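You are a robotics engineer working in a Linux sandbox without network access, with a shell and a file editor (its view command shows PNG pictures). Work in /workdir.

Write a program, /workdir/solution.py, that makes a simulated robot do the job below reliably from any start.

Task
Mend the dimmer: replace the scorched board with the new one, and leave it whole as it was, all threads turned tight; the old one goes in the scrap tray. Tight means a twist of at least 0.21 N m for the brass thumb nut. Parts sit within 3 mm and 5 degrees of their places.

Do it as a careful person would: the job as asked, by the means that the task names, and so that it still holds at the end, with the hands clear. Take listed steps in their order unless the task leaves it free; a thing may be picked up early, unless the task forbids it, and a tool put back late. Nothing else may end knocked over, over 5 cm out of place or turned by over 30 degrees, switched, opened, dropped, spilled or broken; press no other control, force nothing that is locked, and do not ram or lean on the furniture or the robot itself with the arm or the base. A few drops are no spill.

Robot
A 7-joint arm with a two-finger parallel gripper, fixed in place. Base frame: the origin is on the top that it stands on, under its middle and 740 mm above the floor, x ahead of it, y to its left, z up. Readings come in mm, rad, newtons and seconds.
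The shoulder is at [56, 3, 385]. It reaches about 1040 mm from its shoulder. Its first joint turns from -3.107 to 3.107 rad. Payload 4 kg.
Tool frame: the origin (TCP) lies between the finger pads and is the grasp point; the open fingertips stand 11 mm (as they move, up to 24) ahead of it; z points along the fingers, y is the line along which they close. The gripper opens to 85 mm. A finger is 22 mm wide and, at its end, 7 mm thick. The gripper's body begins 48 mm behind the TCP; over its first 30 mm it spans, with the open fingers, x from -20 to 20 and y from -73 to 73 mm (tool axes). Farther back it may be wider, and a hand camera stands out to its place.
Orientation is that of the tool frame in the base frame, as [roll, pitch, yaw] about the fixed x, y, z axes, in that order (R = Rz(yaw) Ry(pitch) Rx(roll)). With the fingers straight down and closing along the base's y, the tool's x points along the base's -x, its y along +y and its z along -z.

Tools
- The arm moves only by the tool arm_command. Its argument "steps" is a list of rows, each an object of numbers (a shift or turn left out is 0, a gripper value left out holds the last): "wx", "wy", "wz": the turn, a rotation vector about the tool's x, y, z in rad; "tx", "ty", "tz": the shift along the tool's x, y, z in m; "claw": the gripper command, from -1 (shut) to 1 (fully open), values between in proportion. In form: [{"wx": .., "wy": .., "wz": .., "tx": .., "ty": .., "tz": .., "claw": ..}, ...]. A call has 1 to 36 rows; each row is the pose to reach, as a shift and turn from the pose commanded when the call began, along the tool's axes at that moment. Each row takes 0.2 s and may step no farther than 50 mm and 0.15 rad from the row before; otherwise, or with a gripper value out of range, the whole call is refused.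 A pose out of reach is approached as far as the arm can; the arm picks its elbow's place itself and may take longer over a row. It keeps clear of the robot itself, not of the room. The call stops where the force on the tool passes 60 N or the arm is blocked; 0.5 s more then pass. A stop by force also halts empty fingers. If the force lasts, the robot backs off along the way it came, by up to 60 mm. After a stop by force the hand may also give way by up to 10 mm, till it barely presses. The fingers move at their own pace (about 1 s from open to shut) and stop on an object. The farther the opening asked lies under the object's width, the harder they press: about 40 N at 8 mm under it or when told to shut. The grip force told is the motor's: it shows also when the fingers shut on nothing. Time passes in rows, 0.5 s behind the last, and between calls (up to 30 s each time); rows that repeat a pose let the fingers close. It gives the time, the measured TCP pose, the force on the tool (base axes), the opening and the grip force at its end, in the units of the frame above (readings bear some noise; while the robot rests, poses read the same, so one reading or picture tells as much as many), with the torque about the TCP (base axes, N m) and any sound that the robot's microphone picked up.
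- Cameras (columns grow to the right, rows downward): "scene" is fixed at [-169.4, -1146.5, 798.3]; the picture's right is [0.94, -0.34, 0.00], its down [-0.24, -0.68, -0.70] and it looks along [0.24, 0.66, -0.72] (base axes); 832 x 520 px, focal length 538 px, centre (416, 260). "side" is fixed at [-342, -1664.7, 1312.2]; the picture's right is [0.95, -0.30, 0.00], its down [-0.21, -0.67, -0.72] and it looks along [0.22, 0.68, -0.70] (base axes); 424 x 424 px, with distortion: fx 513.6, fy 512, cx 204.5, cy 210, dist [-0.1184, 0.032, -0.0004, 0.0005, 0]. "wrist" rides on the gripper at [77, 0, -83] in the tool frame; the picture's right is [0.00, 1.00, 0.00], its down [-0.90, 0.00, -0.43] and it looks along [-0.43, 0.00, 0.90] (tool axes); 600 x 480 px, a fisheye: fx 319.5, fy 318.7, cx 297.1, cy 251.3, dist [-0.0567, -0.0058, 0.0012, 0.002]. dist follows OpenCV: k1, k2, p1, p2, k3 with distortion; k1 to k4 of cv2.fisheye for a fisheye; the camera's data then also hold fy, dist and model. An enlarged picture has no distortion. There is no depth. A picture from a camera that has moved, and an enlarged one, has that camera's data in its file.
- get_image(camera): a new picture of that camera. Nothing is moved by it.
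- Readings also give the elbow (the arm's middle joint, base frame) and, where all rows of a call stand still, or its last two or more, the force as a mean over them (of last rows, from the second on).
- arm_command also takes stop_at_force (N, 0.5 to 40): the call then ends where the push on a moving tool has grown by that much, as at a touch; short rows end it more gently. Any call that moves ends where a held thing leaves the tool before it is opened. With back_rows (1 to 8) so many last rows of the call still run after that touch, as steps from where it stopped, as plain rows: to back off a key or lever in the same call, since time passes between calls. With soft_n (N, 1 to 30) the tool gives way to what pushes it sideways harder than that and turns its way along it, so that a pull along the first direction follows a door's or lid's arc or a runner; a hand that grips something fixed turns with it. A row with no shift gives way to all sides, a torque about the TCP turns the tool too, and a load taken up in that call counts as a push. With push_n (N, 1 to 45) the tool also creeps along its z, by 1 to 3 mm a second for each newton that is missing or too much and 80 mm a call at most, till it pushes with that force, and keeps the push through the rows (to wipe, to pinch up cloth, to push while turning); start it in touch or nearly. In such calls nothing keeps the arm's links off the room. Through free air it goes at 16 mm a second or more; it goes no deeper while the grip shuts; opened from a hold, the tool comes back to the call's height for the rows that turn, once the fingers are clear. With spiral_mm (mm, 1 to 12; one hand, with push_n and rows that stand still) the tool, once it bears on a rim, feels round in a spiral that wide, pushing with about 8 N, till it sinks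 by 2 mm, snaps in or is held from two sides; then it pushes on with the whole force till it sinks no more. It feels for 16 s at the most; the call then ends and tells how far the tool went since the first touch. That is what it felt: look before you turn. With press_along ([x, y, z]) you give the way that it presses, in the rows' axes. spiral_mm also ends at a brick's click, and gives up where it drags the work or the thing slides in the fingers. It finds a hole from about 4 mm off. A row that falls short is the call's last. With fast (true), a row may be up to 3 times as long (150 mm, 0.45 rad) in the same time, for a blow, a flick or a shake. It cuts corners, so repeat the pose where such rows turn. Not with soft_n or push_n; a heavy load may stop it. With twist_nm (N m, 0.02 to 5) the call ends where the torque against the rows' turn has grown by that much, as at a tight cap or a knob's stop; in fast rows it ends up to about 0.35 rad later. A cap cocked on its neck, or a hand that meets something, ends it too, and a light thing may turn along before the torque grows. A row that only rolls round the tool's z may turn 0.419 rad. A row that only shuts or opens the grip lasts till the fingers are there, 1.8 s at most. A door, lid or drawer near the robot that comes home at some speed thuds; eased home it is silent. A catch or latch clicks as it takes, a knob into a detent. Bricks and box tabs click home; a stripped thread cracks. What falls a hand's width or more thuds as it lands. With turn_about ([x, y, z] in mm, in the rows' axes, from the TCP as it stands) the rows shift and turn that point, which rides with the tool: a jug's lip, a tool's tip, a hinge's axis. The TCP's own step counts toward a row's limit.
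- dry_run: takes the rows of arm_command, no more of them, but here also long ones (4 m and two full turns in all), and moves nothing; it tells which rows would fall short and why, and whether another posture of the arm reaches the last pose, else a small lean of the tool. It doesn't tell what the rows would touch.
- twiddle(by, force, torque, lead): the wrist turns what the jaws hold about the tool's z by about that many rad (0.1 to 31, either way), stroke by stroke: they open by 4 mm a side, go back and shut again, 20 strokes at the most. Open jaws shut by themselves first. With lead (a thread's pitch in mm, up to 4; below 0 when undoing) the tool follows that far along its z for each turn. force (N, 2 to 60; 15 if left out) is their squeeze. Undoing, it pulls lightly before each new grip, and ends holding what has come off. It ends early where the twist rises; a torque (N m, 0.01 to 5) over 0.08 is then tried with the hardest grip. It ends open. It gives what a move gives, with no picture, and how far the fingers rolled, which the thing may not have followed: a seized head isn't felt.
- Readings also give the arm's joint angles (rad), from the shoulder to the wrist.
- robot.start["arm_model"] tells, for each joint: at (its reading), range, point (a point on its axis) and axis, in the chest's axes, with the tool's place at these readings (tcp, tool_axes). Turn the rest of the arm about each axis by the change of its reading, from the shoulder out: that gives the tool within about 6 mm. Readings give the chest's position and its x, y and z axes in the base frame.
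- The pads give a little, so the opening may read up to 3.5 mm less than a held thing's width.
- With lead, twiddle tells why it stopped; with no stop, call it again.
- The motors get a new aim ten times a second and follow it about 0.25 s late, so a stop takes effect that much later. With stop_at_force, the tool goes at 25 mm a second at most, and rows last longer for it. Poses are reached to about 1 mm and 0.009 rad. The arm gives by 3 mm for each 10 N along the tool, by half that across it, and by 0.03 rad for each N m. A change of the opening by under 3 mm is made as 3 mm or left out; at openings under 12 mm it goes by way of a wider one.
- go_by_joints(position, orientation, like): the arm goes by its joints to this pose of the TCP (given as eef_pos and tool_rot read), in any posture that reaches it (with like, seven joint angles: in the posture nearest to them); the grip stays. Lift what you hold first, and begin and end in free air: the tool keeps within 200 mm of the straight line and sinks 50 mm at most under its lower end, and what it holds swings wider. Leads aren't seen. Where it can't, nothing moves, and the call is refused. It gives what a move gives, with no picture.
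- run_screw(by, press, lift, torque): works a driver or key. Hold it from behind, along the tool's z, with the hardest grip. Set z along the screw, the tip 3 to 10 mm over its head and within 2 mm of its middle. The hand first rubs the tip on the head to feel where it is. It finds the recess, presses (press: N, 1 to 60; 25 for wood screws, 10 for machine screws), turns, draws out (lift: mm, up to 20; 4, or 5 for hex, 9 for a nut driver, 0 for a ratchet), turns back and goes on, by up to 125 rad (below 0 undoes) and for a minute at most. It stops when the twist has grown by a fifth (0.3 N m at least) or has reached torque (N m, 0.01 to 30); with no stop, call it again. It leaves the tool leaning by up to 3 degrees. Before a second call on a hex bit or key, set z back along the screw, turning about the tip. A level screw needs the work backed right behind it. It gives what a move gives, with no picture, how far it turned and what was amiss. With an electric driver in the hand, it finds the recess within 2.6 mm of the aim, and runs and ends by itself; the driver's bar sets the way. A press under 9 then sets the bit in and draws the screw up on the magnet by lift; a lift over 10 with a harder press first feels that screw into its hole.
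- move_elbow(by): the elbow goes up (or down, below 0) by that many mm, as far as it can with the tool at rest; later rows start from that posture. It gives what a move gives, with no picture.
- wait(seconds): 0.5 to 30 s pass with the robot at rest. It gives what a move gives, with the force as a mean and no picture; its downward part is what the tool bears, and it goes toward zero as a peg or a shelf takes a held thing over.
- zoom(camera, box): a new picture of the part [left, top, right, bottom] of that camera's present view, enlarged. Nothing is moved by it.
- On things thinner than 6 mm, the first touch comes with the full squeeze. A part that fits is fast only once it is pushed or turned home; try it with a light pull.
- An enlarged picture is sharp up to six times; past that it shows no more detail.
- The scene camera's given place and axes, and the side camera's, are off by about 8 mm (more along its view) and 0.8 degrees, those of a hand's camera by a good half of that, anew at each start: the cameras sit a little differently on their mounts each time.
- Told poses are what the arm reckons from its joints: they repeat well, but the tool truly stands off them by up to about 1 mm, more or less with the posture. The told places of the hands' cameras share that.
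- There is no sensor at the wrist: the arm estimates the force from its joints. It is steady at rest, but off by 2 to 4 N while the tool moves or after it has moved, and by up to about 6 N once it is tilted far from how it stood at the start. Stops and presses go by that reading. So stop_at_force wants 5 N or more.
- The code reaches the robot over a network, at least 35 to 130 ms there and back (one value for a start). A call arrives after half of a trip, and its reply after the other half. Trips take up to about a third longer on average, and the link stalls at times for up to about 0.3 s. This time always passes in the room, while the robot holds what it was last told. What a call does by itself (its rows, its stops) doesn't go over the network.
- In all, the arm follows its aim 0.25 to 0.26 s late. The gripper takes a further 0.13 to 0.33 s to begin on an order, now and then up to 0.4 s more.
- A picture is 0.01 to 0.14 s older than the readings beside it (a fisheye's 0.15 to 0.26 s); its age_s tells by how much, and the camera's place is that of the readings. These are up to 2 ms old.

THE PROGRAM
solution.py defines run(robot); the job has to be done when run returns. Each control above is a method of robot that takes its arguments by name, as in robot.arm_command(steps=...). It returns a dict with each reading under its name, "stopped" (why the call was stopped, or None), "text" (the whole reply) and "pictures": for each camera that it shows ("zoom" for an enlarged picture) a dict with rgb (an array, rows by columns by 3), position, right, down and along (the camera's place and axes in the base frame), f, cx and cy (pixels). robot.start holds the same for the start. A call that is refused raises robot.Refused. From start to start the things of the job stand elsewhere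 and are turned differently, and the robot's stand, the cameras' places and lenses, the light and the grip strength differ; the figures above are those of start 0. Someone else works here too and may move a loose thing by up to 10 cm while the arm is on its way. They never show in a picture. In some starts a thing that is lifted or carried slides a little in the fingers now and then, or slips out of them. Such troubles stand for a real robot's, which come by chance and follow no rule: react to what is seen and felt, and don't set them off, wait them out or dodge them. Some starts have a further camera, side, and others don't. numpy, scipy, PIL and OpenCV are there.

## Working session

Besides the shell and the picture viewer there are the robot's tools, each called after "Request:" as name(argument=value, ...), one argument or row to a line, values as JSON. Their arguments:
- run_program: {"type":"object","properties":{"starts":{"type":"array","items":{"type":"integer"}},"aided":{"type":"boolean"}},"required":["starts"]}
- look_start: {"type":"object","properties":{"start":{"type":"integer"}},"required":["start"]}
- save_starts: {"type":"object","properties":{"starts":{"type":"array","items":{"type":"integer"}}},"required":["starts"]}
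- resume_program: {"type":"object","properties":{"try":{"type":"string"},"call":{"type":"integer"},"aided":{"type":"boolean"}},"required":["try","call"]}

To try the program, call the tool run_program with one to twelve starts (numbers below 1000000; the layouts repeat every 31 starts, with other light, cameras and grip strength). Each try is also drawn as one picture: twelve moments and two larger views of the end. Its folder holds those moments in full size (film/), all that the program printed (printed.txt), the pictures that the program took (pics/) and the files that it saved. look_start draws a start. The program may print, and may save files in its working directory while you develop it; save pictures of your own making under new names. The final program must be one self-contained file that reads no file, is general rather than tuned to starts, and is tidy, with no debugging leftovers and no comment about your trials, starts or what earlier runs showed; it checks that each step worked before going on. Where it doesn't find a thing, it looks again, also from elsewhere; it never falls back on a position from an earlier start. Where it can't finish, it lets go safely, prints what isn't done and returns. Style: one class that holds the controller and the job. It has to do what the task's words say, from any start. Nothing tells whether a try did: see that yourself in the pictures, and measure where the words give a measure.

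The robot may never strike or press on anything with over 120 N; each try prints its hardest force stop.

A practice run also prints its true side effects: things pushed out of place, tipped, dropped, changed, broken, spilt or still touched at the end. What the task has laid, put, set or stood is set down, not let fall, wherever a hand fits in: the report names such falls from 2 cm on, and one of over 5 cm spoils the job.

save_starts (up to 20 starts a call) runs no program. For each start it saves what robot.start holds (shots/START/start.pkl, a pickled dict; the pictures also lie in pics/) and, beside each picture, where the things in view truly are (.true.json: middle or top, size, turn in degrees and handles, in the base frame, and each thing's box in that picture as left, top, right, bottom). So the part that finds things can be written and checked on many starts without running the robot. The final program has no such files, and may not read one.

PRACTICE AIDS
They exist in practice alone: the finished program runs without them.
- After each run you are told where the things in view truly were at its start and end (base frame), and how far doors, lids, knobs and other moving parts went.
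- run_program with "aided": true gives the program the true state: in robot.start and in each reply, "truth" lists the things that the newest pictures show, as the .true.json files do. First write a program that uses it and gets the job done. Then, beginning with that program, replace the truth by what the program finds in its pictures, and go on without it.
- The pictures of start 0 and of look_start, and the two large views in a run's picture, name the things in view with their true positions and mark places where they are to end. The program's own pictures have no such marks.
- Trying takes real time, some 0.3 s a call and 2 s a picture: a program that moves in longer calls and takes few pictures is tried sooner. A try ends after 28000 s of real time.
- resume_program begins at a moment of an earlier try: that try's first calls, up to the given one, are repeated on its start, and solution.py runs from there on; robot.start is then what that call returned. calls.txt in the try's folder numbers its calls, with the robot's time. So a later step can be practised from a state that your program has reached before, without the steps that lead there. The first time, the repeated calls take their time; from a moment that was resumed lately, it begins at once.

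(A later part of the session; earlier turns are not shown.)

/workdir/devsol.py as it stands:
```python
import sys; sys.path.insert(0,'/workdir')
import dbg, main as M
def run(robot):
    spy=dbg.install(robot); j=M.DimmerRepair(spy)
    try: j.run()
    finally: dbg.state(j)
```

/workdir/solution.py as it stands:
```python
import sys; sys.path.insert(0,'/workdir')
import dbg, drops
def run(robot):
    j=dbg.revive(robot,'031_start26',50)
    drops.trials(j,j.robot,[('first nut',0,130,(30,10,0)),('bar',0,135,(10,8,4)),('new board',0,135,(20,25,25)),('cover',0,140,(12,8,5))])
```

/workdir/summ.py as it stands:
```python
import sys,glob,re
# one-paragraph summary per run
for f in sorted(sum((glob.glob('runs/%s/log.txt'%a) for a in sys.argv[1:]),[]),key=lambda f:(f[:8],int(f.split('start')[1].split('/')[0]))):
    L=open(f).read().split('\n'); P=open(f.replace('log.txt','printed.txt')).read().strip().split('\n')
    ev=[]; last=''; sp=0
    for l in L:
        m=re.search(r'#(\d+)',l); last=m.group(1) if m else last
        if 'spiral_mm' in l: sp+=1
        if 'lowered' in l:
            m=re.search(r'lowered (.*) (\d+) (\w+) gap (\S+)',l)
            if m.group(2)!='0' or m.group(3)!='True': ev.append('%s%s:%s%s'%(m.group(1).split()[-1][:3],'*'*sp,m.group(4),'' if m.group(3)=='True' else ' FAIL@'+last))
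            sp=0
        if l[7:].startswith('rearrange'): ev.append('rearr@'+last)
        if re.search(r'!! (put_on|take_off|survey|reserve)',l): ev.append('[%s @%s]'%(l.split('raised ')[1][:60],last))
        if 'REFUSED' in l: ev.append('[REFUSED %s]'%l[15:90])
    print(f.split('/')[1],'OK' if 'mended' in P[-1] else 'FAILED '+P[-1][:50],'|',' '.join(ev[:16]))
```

```bash
cd /workdir && cp devsol.py solution.py && cp -r src src_v039 && python -c "import main" && sed -n 1,80p dbg.py
```

```text
"""development wrapper: logs every call and saves pictures with their context"""
import time,pickle,traceback,sys,os,builtins
import numpy as np, cv2
import main as M
np.set_printoptions(suppress=True,linewidth=220,precision=2)
T0=time.time(); LOG=None; JOB=None; N=[0]; TRUTH={}
def log(*a): print('[%4.0f]'%(time.time()-T0),*a,file=LOG,flush=True)
def xyy(T): return np.r_[T[:3,3],np.degrees(M.heading(T))]
def tilt(T): return np.degrees(np.arccos(min(1,abs(T[2,2]))))
class Spy:
    def __init__(s,r): s.r=r; s.start=r.start; s.Refused=r.Refused; s.n=0; s.truth=r.start.get('truth'); s.t=0
    def __getattr__(s,k):
        f=getattr(s.r,k)
        def g(**kw):
            s.n+=1
            try: r=f(**kw)
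            except s.Refused as e: log('REFUSED',k,e); raise
            if r.get('truth'): s.truth=r['truth']
            s.t=r.get('time',s.t)
            if k in('get_image','zoom'): s.pic=list(r['pictures'].values())[0]; s.pic_truth=r.get('truth')
            elif k=='dry_run': log('  #%d dry'%s.n,r['text'][:200].replace('\n',' | '))
            elif k!='wait':
                ex=[x[:150] for x in r['text'].split('\n') if not x.startswith(("joints allow",'time','eef_pos','tool_rot','force:','torque:','finger_gap','grip_force','joint angles','elbow','chest','mean force'))]
                log('  #%d %s'%(s.n,k[:7]),len(kw.get('steps',[])),{a:b for a,b in kw.items() if a!='steps'} or '','t',r['time'],r['eef_pos'],'F',r['force'],'gap',r['finger_gap'],r['grip_force'],'q',np.array(r['joint angles']),ex or '')
            return r
        return g
def traced(cls,names):
    for n in names:
        if not hasattr(cls,n): continue
        def mk(n,f):
            def g(self,*a,**k):
                log(n,*[xyy(x) if isinstance(x,np.ndarray) and x.shape==(4,4) else x for x in a if isinstance(x,(str,int,float,np.ndarray))])
                try: return f(self,*a,**k)
                except RuntimeError as e: log('!!',n,'raised',e); raise
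            return g
        setattr(cls,n,mk(n,getattr(cls,n)))
def install(robot):
    global LOG,JOB
    LOG=open('log.txt','w'); spy=Spy(robot); C=M.DimmerRepair
    traced(C,'survey calibrate reserve locate pick set_down unscrew tighten take_stance put_on take_off back_off rearrange'.split())
    pic=C.picture
    def picture(self,points=None):
        v=pic(self,points); N[0]+=1; v.id=N[0]
        p=dict(spy.pic); p['rgb']=cv2.imencode('.jpg',p['rgb'],[cv2.IMWRITE_JPEG_QUALITY,97,cv2.IMWRITE_JPEG_SAMPLING_FACTOR,cv2.IMWRITE_JPEG_SAMPLING_FACTOR_444])[1]
        pickle.dump(dict(pic=p,tool=v.tool,gap=self.gap,mount=self.mount,at=dict(self.at),held=self.held,hold=self.hold,mounted=set(self.mounted),truth=spy.pic_truth,call=spy.n,more={k:v for k,v in vars(self).items() if k in('grasp','opening','aim','spots','bias','fallen')}),open('p%03d.pkl'%v.id,'wb'))
        return v
    C.picture=picture
    fit,search=M.fit,M.search
    def fit2(views,bodies,pose,doubt,reach=6,others=(),pivot=None):
        view=views[-1]; t=time.time(); r=fit(views,bodies,pose,doubt,reach,others,pivot)
        name=next((k for k,b in M.SHAPES.items() if b is bodies),'?'); name={'first nut':'nut','old board':'board'}.get(name,name)
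        c=M.change_between(pose,r.pose)
        log(' fit p%03d'%view.id,name,'HELD' if pivot is not None else '','q %.2f n %d'%(r.quality,len(getattr(r,'edges',[]))),xyy(r.pose),'change',np.r_[c[:3],np.degrees(c[3:])])
        with open('fits.pkl','ab') as f: pickle.dump(dict(id=view.id,name=name,pose=r.pose,prior=pose,doubt=doubt,reach=reach,others=list(others),pivot=pivot,q=r.quality,bodies=bodies),f)
        return r
    def search2(views,bodies,near,span,*a,**k):
        t=time.time(); p,s=search(views,bodies,near,span,*a,**k); log(' search',[getattr(v,'id',0) for v in views],len(bodies),span,'score %.2f'%s,xyy(p),'was',xyy(near),'%.1fs'%(time.time()-t)); return p,s
    M.fit,M.search=fit2,search2
    low=C.lower
    def low2(self,goal,entry):
        n=self.held; r=low(self,goal,entry); log('lowered',n,entry,r,'gap %.1f'%((self.tool@self.hold)[2,3]-goal[2,3]),xyy(goal)); return r
    C.lower=low2
    send=C.send
    def send2(self,changes,**o):
        aim=M.nudged(self.aim,changes[-1]); r=send(self,changes,**o); c=M.change_between(aim,self.tool)
        print('          miss',np.r_[aim[:3,:3]@c[:3],1000*aim[:3,:3]@c[3:]].round(1),file=LOG); return r
    C.send=send2
    return spy
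def state(job,name='state'):
    pickle.dump({k:v for k,v in vars(job).items() if k not in('robot','lens','views')},open(name+'.pkl','wb'))
def revive(robot,run,n):
    """the job as it stood at picture n of that run (resume at the call printed by callof)"""
    spy=install(robot); j=M.DimmerRepair.__new__(M.DimmerRepair)
    vars(j).update(pickle.load(open('/workdir/runs/%s/state.pkl'%run,'rb')))
    d=pickle.load(open('/workdir/runs/%s/p%03d.pkl'%(run,n),'rb'))
    for k in ('mount','at','held','hold','mounted'): setattr(j,k,d[k])
    j.robot=spy; j.lens=M.make_view(robot.get_image(camera='wrist')['pictures']['wrist'])
    j.note(robot.wait(seconds=0.5)); j.aim=j.tool; j.opening=0 if j.held else round(j.gap)
    if j.held: j.grasp=min(M.grasps(j.held),key=lambda g:np.abs((g.pose@j.hold-np.eye(4))*[100,100,100,1]).sum())
    vars(j).update(d.get('more',{}))
```

Request:
run_program(
  starts=[17,24,28],
  aided=true,
)

```text
start 17: the program ran to its end; ended at 924 s after 536 calls; force stops 0; side effects: none; picture: runs/039_start17/film.png
truly, at the start (base frame, mm): dimmer chassis middle [430.0, -3.0, 57.0], turned 0.0 degrees; new board middle [350.0, 125.0, 24.0], turned 161.0 degrees; vented cover middle [430.0, -3.0, 72.0], turned 0.0 degrees; brass thumb nut middle [336.0, -4.0, 103.0], turned 0.0 degrees; brass thumb nut middle [524.0, -2.0, 103.0], turned 0.0 degrees; scrap top [820.0, 86.0, 4.0], turned -35.0 degrees; leaflet middle [452.0, 319.0, 133.0], turned -8.0 degrees
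truly, at the end (base frame, mm): dimmer chassis middle [430.0, -3.0, 57.0], turned 0.0 degrees; new board middle [430.0, -3.0, 54.0], turned 0.0 degrees; vented cover middle [430.0, -3.0, 72.0], turned 0.0 degrees; brass thumb nut middle [336.0, -3.0, 103.0], turned 51.0 degrees; brass thumb nut middle [524.0, -3.0, 103.0], turned 50.0 degrees; scorched board middle [820.0, 86.0, 28.0], turned -35.0 degrees; scrap top [820.0, 86.0, 4.0], turned -35.0 degrees; leaflet middle [452.0, 319.0, 133.0], turned -8.0 degrees; scrap tray middle [820.0, 86.0, 13.0], turned -35.0 degrees
The dimmer is mended.

start 24: the program ran to its end; ended at 1326 s after 699 calls; force stops 0; side effects: none; picture: runs/039_start24/film.png
truly, at the start (base frame, mm): dimmer chassis middle [486.0, 172.0, 57.0], turned -15.0 degrees; new board middle [184.0, 152.0, 24.0], turned 20.0 degrees; vented cover middle [486.0, 172.0, 72.0], turned -15.0 degrees; brass thumb nut middle [395.0, 196.0, 103.0], turned -15.0 degrees; brass thumb nut middle [576.0, 147.0, 103.0], turned -15.0 degrees; scrap top [760.0, 221.0, 4.0], turned -18.0 degrees; parts bin middle [35.0, 456.0, 63.0], turned 3.0 degrees; leaflet middle [579.0, 448.0, 133.0], turned -9.0 degrees
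truly, at the end (base frame, mm): dimmer chassis middle [485.0, 172.0, 57.0], turned -15.0 degrees; new board middle [486.0, 172.0, 54.0], turned -15.0 degrees; vented cover middle [486.0, 172.0, 72.0], turned -15.0 degrees; brass thumb nut middle [394.0, 196.0, 103.0], turned 38.0 degrees; brass thumb nut middle [576.0, 147.0, 103.0], turned 126.0 degrees; scorched board middle [760.0, 220.0, 28.0], turned -17.0 degrees; scrap top [760.0, 221.0, 4.0], turned -18.0 degrees; scrap tray middle [760.0, 221.0, 13.0], turned -18.0 degrees; leaflet middle [579.0, 448.0, 133.0], turned -9.0 degrees
Trouble: the first nut is not between the fingers.
Trouble: the first nut is not between the fingers.
The dimmer is mended.

start 28: the program ran to its end; ended at 1106 s after 576 calls; force stops 0; side effects: none; picture: runs/039_start28/film.png
truly, at the start (base frame, mm): dimmer chassis middle [33.0, 614.0, 57.0], turned -82.0 degrees; new board middle [211.0, 539.0, 24.0], turned -82.0 degrees; vented cover middle [33.0, 614.0, 72.0], turned -82.0 degrees; brass thumb nut middle [19.0, 707.0, 103.0], turned -82.0 degrees; brass thumb nut middle [46.0, 521.0, 103.0], turned -82.0 degrees; scrap top [213.0, 282.0, 4.0], turned 109.0 degrees; leaflet middle [459.0, 339.0, 133.0], turned -88.0 degrees; scrap tray middle [213.0, 282.0, 13.0], turned 109.0 degrees; masking tape middle [456.0, 55.0, 13.0], turned -90.0 degrees
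truly, at the end (base frame, mm): dimmer chassis middle [33.0, 614.0, 57.0], turned -82.0 degrees; new board middle [33.0, 614.0, 54.0], turned -82.0 degrees; vented cover middle [33.0, 614.0, 72.0], turned -82.0 degrees; brass thumb nut middle [19.0, 707.0, 103.0], turned -5.0 degrees; brass thumb nut middle [46.0, 521.0, 103.0], turned -23.0 degrees; scorched board middle [212.0, 284.0, 28.0], turned -71.0 degrees; scrap top [213.0, 282.0, 4.0], turned 109.0 degrees; scrap tray middle [213.0, 282.0, 13.0], turned 109.0 degrees
Trouble: the first nut is not between the fingers.
The dimmer is mended.
```

```bash
cd /workdir && python summ.py '039_*' | head -60; grep -n "raised\|locate_fallen\|leant" runs/039_start2[48]/log.txt | head -30
```

```text
039_start17 OK | boa:0.1 bar:0.2 cov:-0.2 nut:-0.5 nut:-0.8
039_start24 OK | boa:0.1 bar:-0.5 cov:0.2 [the first nut is not between the fingers @443] [the first nut is not between the fingers @476] nut:-0.8 nut:-0.5
039_start28 OK | boa*:0.4 bar*:0.1 cov:-0.1 [the first nut is not between the fingers @394] nut:-0.6 nut:-0.5
runs/039_start24/log.txt:715:[ 629] !! locate raised the first nut is not between the fingers
runs/039_start24/log.txt:716:[ 629] !! set_down raised the first nut is not between the fingers
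runs/039_start24/log.txt:717:[ 629] !! put_on raised the first nut is not between the fingers
runs/039_start24/log.txt:984:[ 724] !! set_down raised the first nut is not between the fingers
runs/039_start24/log.txt:985:[ 724] !! put_on raised the first nut is not between the fingers
runs/039_start28/log.txt:623:[ 612] !! locate raised the first nut is not between the fingers
runs/039_start28/log.txt:624:[ 612] !! set_down raised the first nut is not between the fingers
runs/039_start28/log.txt:625:[ 612] !! put_on raised the first nut is not between the fingers
```

View /workdir/runs/039_start24/film.png

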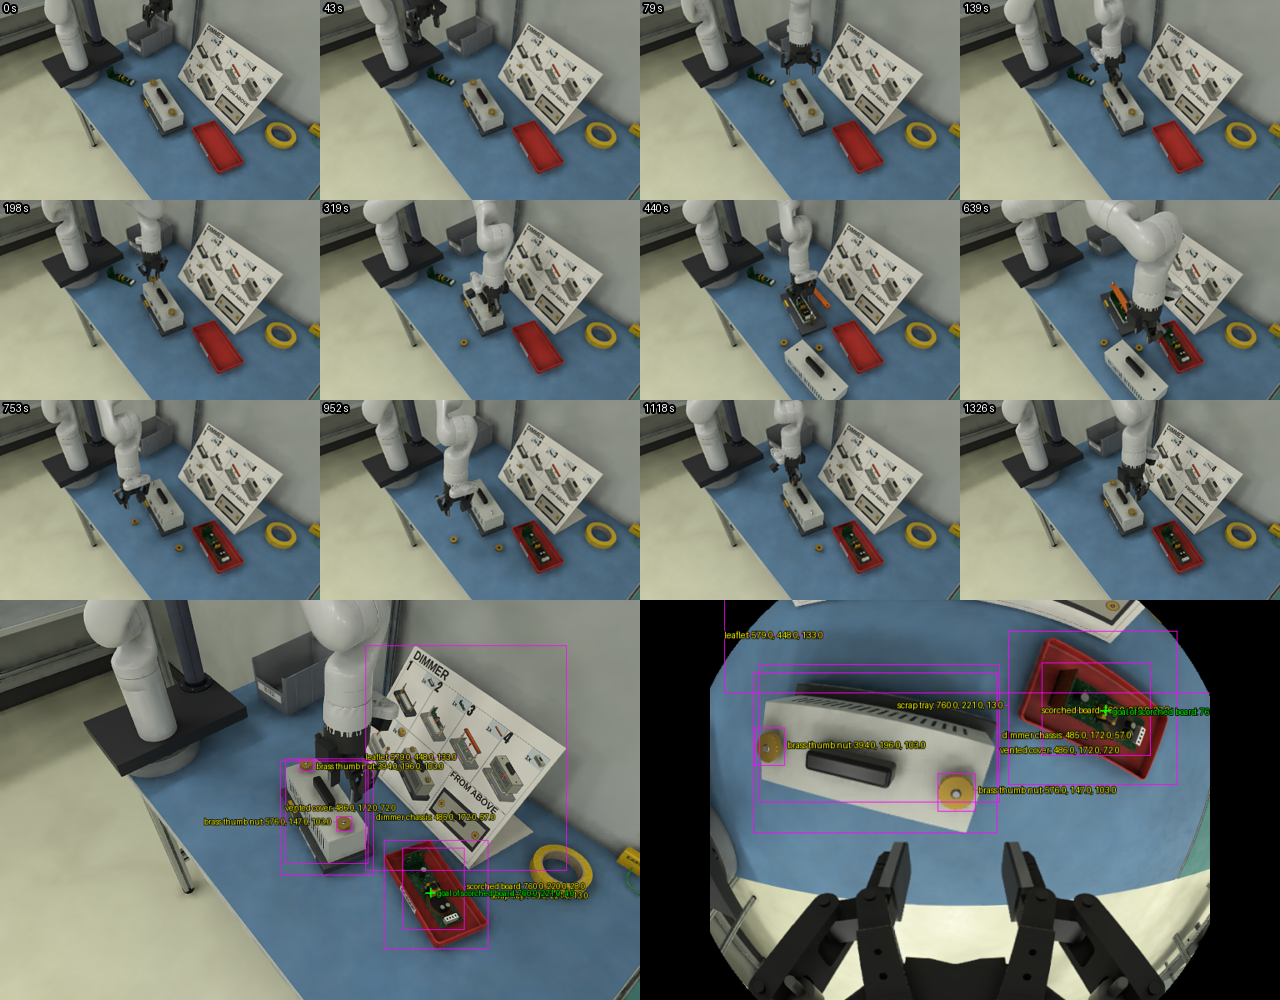

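```bash
cd /workdir && sed -n '700,1000p' runs/039_start24/log.txt | grep -v "miss \[" | awk '!/fit p/ || /HELD/' | cut -c1-200 | head -70
```

```text
[ 622]   #437 arm_com 1  t 690.7 [568.9, 8.8, 55.0] F [-0.6, 0.3, -0.7] gap 49.7 0.1 q [ 0.04  0.95  0.04  1.64 -0.06  0.56  0.04] 
[ 622]   #438 arm_com 6 {'stop_at_force': 10} t 692.4 [567.9, 9.0, 26.8] F [-0.1, 1.0, 0.6] gap 49.7 0.0 q [ 0.04  1.    0.04  1.63 -0.07  0.51  0.04] 
[ 623]   #439 arm_com 1  t 693.1 [568.0, 9.0, 27.2] F [-0.1, 0.9, 0.6] gap 49.7 0.2 q [ 0.04  1.    0.04  1.63 -0.07  0.51  0.04] 
[ 623]   #440 arm_com 1  t 694.5 [568.0, 8.5, 26.7] F [-0.6, 1.4, 0.9] gap 29.1 33.6 q [ 0.04  1.    0.04  1.63 -0.07  0.52  0.04] 
[ 625]  fit p092 nut HELD q 0.94 n 49 [567.08   8.07  -0.45 -89.93] change [ 0.17 -0.16 -0.28 -0.48  0.07  0.  ]
[ 625]  fit p092 nut HELD q 0.94 n 49 [567.08   8.07  -0.45 -89.93] change [ 0.17 -0.16 -0.28 -0.48  0.07  0.  ]
[ 625] set_down chassis
[ 625] locate cover
[ 629]   #443 arm_com 20  t 699.2 [549.9, 92.7, 213.4] F [-0.7, 0.4, 0.3] gap 0.0 25.8 q [ 0.23  0.65  0.08  1.61 -0.06  0.89 -0.22] ['heard: thud', 'stopped in row 15: the held thing left the tool; t
[ 629] !! locate raised the first nut is not between the fingers
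[ 629] !! set_down raised the first nut is not between the fingers
[ 629] !! put_on raised the first nut is not between the fingers
[ 629] back_off
[ 629]   #444 arm_com 1  t 701.0 [549.9, 93.1, 213.4] F [-0.8, 0.7, 0.1] gap 50.4 0.0 q [ 0.23  0.65  0.07  1.61 -0.06  0.89 -0.22] 
[ 630]   #445 arm_com 8 {'stop_at_force': 25} t 703.1 [549.6, 92.3, 253.1] F [0.8, -1.2, -2.1] gap 50.4 0.0 q [ 0.23  0.59  0.08  1.56 -0.05  0.99 -0.22] 
[ 630] put_on first nut
[ 630] locate first nut
[ 632]   #446 arm_com 14  t 706.5 [554.5, 68.0, 177.4] F [-0.3, 0.6, -0.1] gap 50.4 0.1 q [ 0.37  0.72  0.38  1.64 -0.34  0.84 -1.26] 
[ 635]   #449 arm_com 17  t 711.7 [572.2, 103.6, 178.0] F [-1.0, -1.1, 0.1] gap 50.4 0.1 q [ 0.12  0.75 -0.13  1.54  0.12  0.85  0.2 ] 
[ 639]   #452 arm_com 17  t 716.9 [531.8, 109.6, 177.8] F [0.2, -0.8, -1.1] gap 50.4 0.1 q [-0.16  0.78 -0.63  1.67  0.57  0.87  1.68] 
[ 671]   #455 arm_com 20  t 743.6 [479.2, 56.8, 179.0] F [-1.4, 0.6, -1.1] gap 50.4 0.0 q [ 0.15  0.58  0.02  1.9  -0.02  0.66 -0.16] 
[ 672]   #456 arm_com 17  t 747.5 [443.6, 20.8, 162.0] F [-0.9, 0.0, -0.2] gap 50.4 0.1 q [ 0.45  0.6   0.56  2.06 -0.55  0.62 -1.61] 
[ 676]   #459 arm_com 17  t 752.6 [480.8, 37.3, 162.4] F [1.2, 0.1, 0.1] gap 50.4 0.1 q [ 0.12  0.61  0.05  1.92 -0.04  0.61 -0.24] 
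[ 679]   #462 arm_com 17  t 757.9 [452.8, 67.6, 162.2] F [-1.1, -1.3, -1.2] gap 50.4 0.0 q [-0.16  0.64 -0.47  1.99  0.48  0.63  1.08] 
[ 703] pick first nut
[ 713]   #465 arm_com 1  t 782.1 [452.8, 67.5, 162.3] F [-1.1, -1.2, -1.3] gap 50.4 0.1 q [-0.16  0.64 -0.47  1.99  0.48  0.63  1.08] 
[ 715]   #466 arm_com 17  t 786.1 [460.2, 43.0, 82.4] F [-0.6, 1.4, 0.6] gap 50.4 0.2 q [ 0.07  0.87 -0.02  1.75 -0.01  0.76 -0.1 ] 
[ 717]   #469 arm_com 1  t 788.0 [460.7, 42.7, 55.4] F [-1.2, 0.5, 1.3] gap 50.4 0.0 q [ 0.07  0.93 -0.02  1.75 -0.01  0.7  -0.1 ] 
[ 717]   #470 arm_com 1  t 788.7 [460.5, 42.7, 55.4] F [-1.1, 0.4, 1.4] gap 50.4 0.1 q [ 0.07  0.93 -0.02  1.75 -0.01  0.7  -0.1 ] 
[ 718]   #471 arm_com 6 {'stop_at_force': 10} t 790.5 [460.3, 42.8, 27.7] F [0.0, 0.1, 0.1] gap 50.4 0.1 q [ 0.07  0.99 -0.03  1.74 -0.01  0.66 -0.09] 
[ 719]   #472 arm_com 1  t 791.2 [460.1, 42.7, 27.5] F [-0.3, 0.1, 0.1] gap 50.4 0.1 q [ 0.07  0.99 -0.03  1.74 -0.01  0.66 -0.09] 
[ 720]   #473 arm_com 1  t 792.7 [460.1, 42.7, 27.6] F [-0.4, -0.2, 0.5] gap 29.9 32.7 q [ 0.07  0.99 -0.03  1.74 -0.01  0.66 -0.09] 
[ 722]  fit p100 nut HELD q 0.89 n 71 [456.18  42.34  16.81 118.97] change [-0.62  0.72 -0.46 -0.02  0.09 -0.  ]
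[ 722]  fit p100 nut HELD q 0.89 n 71 [456.18  42.34  16.81 118.97] change [-0.62  0.72 -0.46 -0.01  0.09 -0.  ]
[ 722] set_down chassis
[ 724]   #476 arm_com 20  t 795.8 [465.2, 40.2, 92.7] F [-1.2, 0.4, -0.2] gap 0.0 20.3 q [-0.06  0.86 -0.13  1.75 -0.01  0.77  0.09] ['stopped in row 5: the held thing left the tool; the commanded pos
[ 724] !! set_down raised the first nut is not between the fingers
[ 724] !! put_on raised the first nut is not between the fingers
[ 724] back_off
[ 725]   #477 arm_com 1  t 797.4 [465.2, 39.9, 92.7] F [-0.3, 0.1, -0.4] gap 49.7 0.0 q [-0.06  0.86 -0.13  1.75 -0.01  0.77  0.09] 
[ 726]   #478 arm_com 8 {'stop_at_force': 25} t 799.5 [464.8, 39.7, 133.4] F [-1.0, -0.7, -1.5] gap 49.9 0.1 q [-0.07  0.78 -0.13  1.74 -0.01  0.86  0.09] 
[ 726] put_on first nut
[ 726] locate first nut
[ 728]   #479 arm_com 16  t 803.3 [462.7, 15.8, 178.8] F [0.1, -0.2, -0.1] gap 49.7 0.1 q [ 0.3   0.56  0.36  1.98 -0.32  0.66 -1.22] 
[ 732]   #482 arm_com 17  t 808.4 [484.0, 50.5, 178.6] F [-1.3, -0.7, 1.2] gap 49.7 0.1 q [ 0.01  0.59 -0.15  1.89  0.15  0.67  0.15] 
[ 735]   #485 arm_com 17  t 813.6 [444.8, 59.3, 178.3] F [0.5, -0.2, -1.3] gap 49.7 0.0 q [-0.32  0.64 -0.67  2.    0.62  0.71  1.55] 
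```

```bash
cd /workdir && awk 'length>100' main.py | wc -l; awk 'length>100 {print FILENAME":"FNR": "length": "$0}' src/*.py | cut -c1-170; python -m pyflakes main.py 2>&1 | head; python -m pycodestyle --max-line-length=100 main.py 2>&1 | head -3
```

```text
36
src/a_head.py:235: 102:                     + [(rolled(180, 0, 14) @ flat(yaw=turn * np.pi / 6), 29.5) for turn in range(6)]),
src/a_head.py:262: 103:             solid(0, 0, -100, -58, 40, 84), solid(0, 0, -90, -48, 38, 146), solid(0, 0, -300, -85, 84),
src/a_head.py:303: 110:         if not any(covers(body, points[(body.bottom < points[:, 2]) & (points[:, 2] < body.top + 1)], 3).any()
src/a_head.py:306: 102:                 pose=pose, width=width, opening=opening, yaw=heading(tips), cost=cost + 4 * abs(lean),
src/b_sight.py:4: 101:     """A picture with its camera's pose; mount is how the camera truly sits against the told pose."""
src/b_sight.py:165: 104:                     edges += [[(x, y, z, 0, 0, 1)] for z in np.arange(body.bottom + 2, body.top - 1, 2)]
src/b_sight.py:222: 109:         evidence = [edge_evidence(view, bodies, others, moved @ within, moved, 1.3 * span) for view in views]
src/b_sight.py:225: 109:         edges, pixels, normals, offsets, strength, slopes = map(np.concatenate, zip(*filter(None, evidence)))
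src/b_sight.py:233: 103:             trials[:, loose] = lattice(*np.outer(limits[loose], np.linspace(-1, 1, 13))).reshape(-1, 3)
src/c_arm.py:57: 101:         """The poses, one for each row, of a straight move; with a part in the hand it is gentler."""
src/c_arm.py:86: 101:         """A tool pose as bearing, radius, height, two tilts and roll, all seen from the shoulder."""
src/c_arm.py:112: 102:             pace = max(norm(steps[:, :3], axis=1).max() / 42, norm(steps[:, 3:], axis=1).max() / 0.13)
src/c_arm.py:136: 104:             like=[bearing - away, self.joints[1], -away, self.joints[3], 0, abs(self.joints[5]), roll]))
src/c_arm.py:198: 102:         angles = Rotation.from_matrix((inv(forearm) @ pose @ flat(yaw=np.pi))[:3, :3]).as_euler("ZYZ")
src/c_arm.py:248: 104:             for length, lean, yaw, side in product(ranges, (0, 0.2, -0.2, 0.45, -0.4), yaws, sidesteps):
src/d_survey.py:6: 104:         return np.any([sample(mask, project(view, points)) for mask, view in zip(masks, views)], axis=0)
src/d_survey.py:18: 103:         bench = cv2.fillConvexPoly(np.zeros_like(mat), cv2.convexHull(cv2.findNonZero(large * mat)), 1)
src/d_survey.py:19: 102:         self.mat, self.bench = (np.kron(image, np.ones((3, 3))) > 0 for image in (mat & bench, bench))
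src/d_survey.py:40: 102:         stations = [self.from_polar(middle + side / radius, radius, 460, 0, -lean, 0) @ flat(*-CAMERA)
src/d_survey.py:103: 102:         self.at.update({"chassis": chassis, **{name: chassis @ SEATS[name] for name in self.mounted}})
src/d_survey.py:115: 101:         for reach, doubt in ((12, (8, 8, 6, 0.02, 0.02, 0.03)), (2, (1, 1, 1, 0.005, 0.005, 0.005))):
src/d_survey.py:147: 103:             yellow[index] += (sample(colour_mask(view, "yellow"), project(view, points)) * shown).sum()
src/d_survey.py:176: 106:             pose[2, 3] = SEATS[name][2, 3] + np.clip(pose[2, 3] - SEATS[name][2, 3], 0, THREAD_LENGTH + 2)
src/d_survey.py:193: 102:             if self.spot(name, [self.surroundings()], 140) and distance(self.at[name], expected) < 40:
src/d_survey.py:220: 102:         """1 where a point shows the solid's colour in front of the mat, -1 where it shows the mat."""
src/d_survey.py:244: 108:         for roll, yaw in product((0, 90, 180, 270), np.radians(range(0, 181, 26 if name in NUTS else 180))):
src/d_survey.py:267: 104:         scores = self.coverage(name, views, centres[:, :3, 3], Rotation.from_matrix(centres[:, :3, :3]))
src/e_handle.py:23: 103:             costs = costs / 10 - np.minimum(margins, 140) + 300 * np.sin(yaws[:, None] - bearings) ** 2
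src/e_handle.py:59: 101:         options = product([True], RELEASES[name] if name in self.fallen else [0], (0, 24), ["bench"])
src/e_handle.py:83: 102:             self.at = {part: closed[part] for part in closed if part not in order[:order.index(name)]}
src/e_handle.py:91: 103:                     self.ground = stamp(self.ground.copy(), [(goal, body) for body in SHAPES[name]], 6)
src/e_handle.py:150: 107:         ways = [flat(*shift) @ self.aim for shift in shifts if not covers(STAND[0], part + shift, 8).any()]
src/e_handle.py:151: 102:         self.creep(next((way for way in ways if self.workable(way, points, heights)), ways[0]), 10, 5)
src/e_handle.py:185: 108:                 self.send([np.zeros(6)] * 3, push_n=6, spiral_mm=3, press_along=(-self.aim[2, :3]).tolist())
src/f_nuts.py:11: 103:             arcs = [list(arc) for usable, arc in groupby(range(len(free)), free.__getitem__) if usable]
src/g_job.py:48: 104:         print("Not done: " + "; ".join(step[0] for step in steps) if steps else "The dimmer is mended.")
python3.13: No module named pyflakes
python3.13: No module named pycodestyle
```

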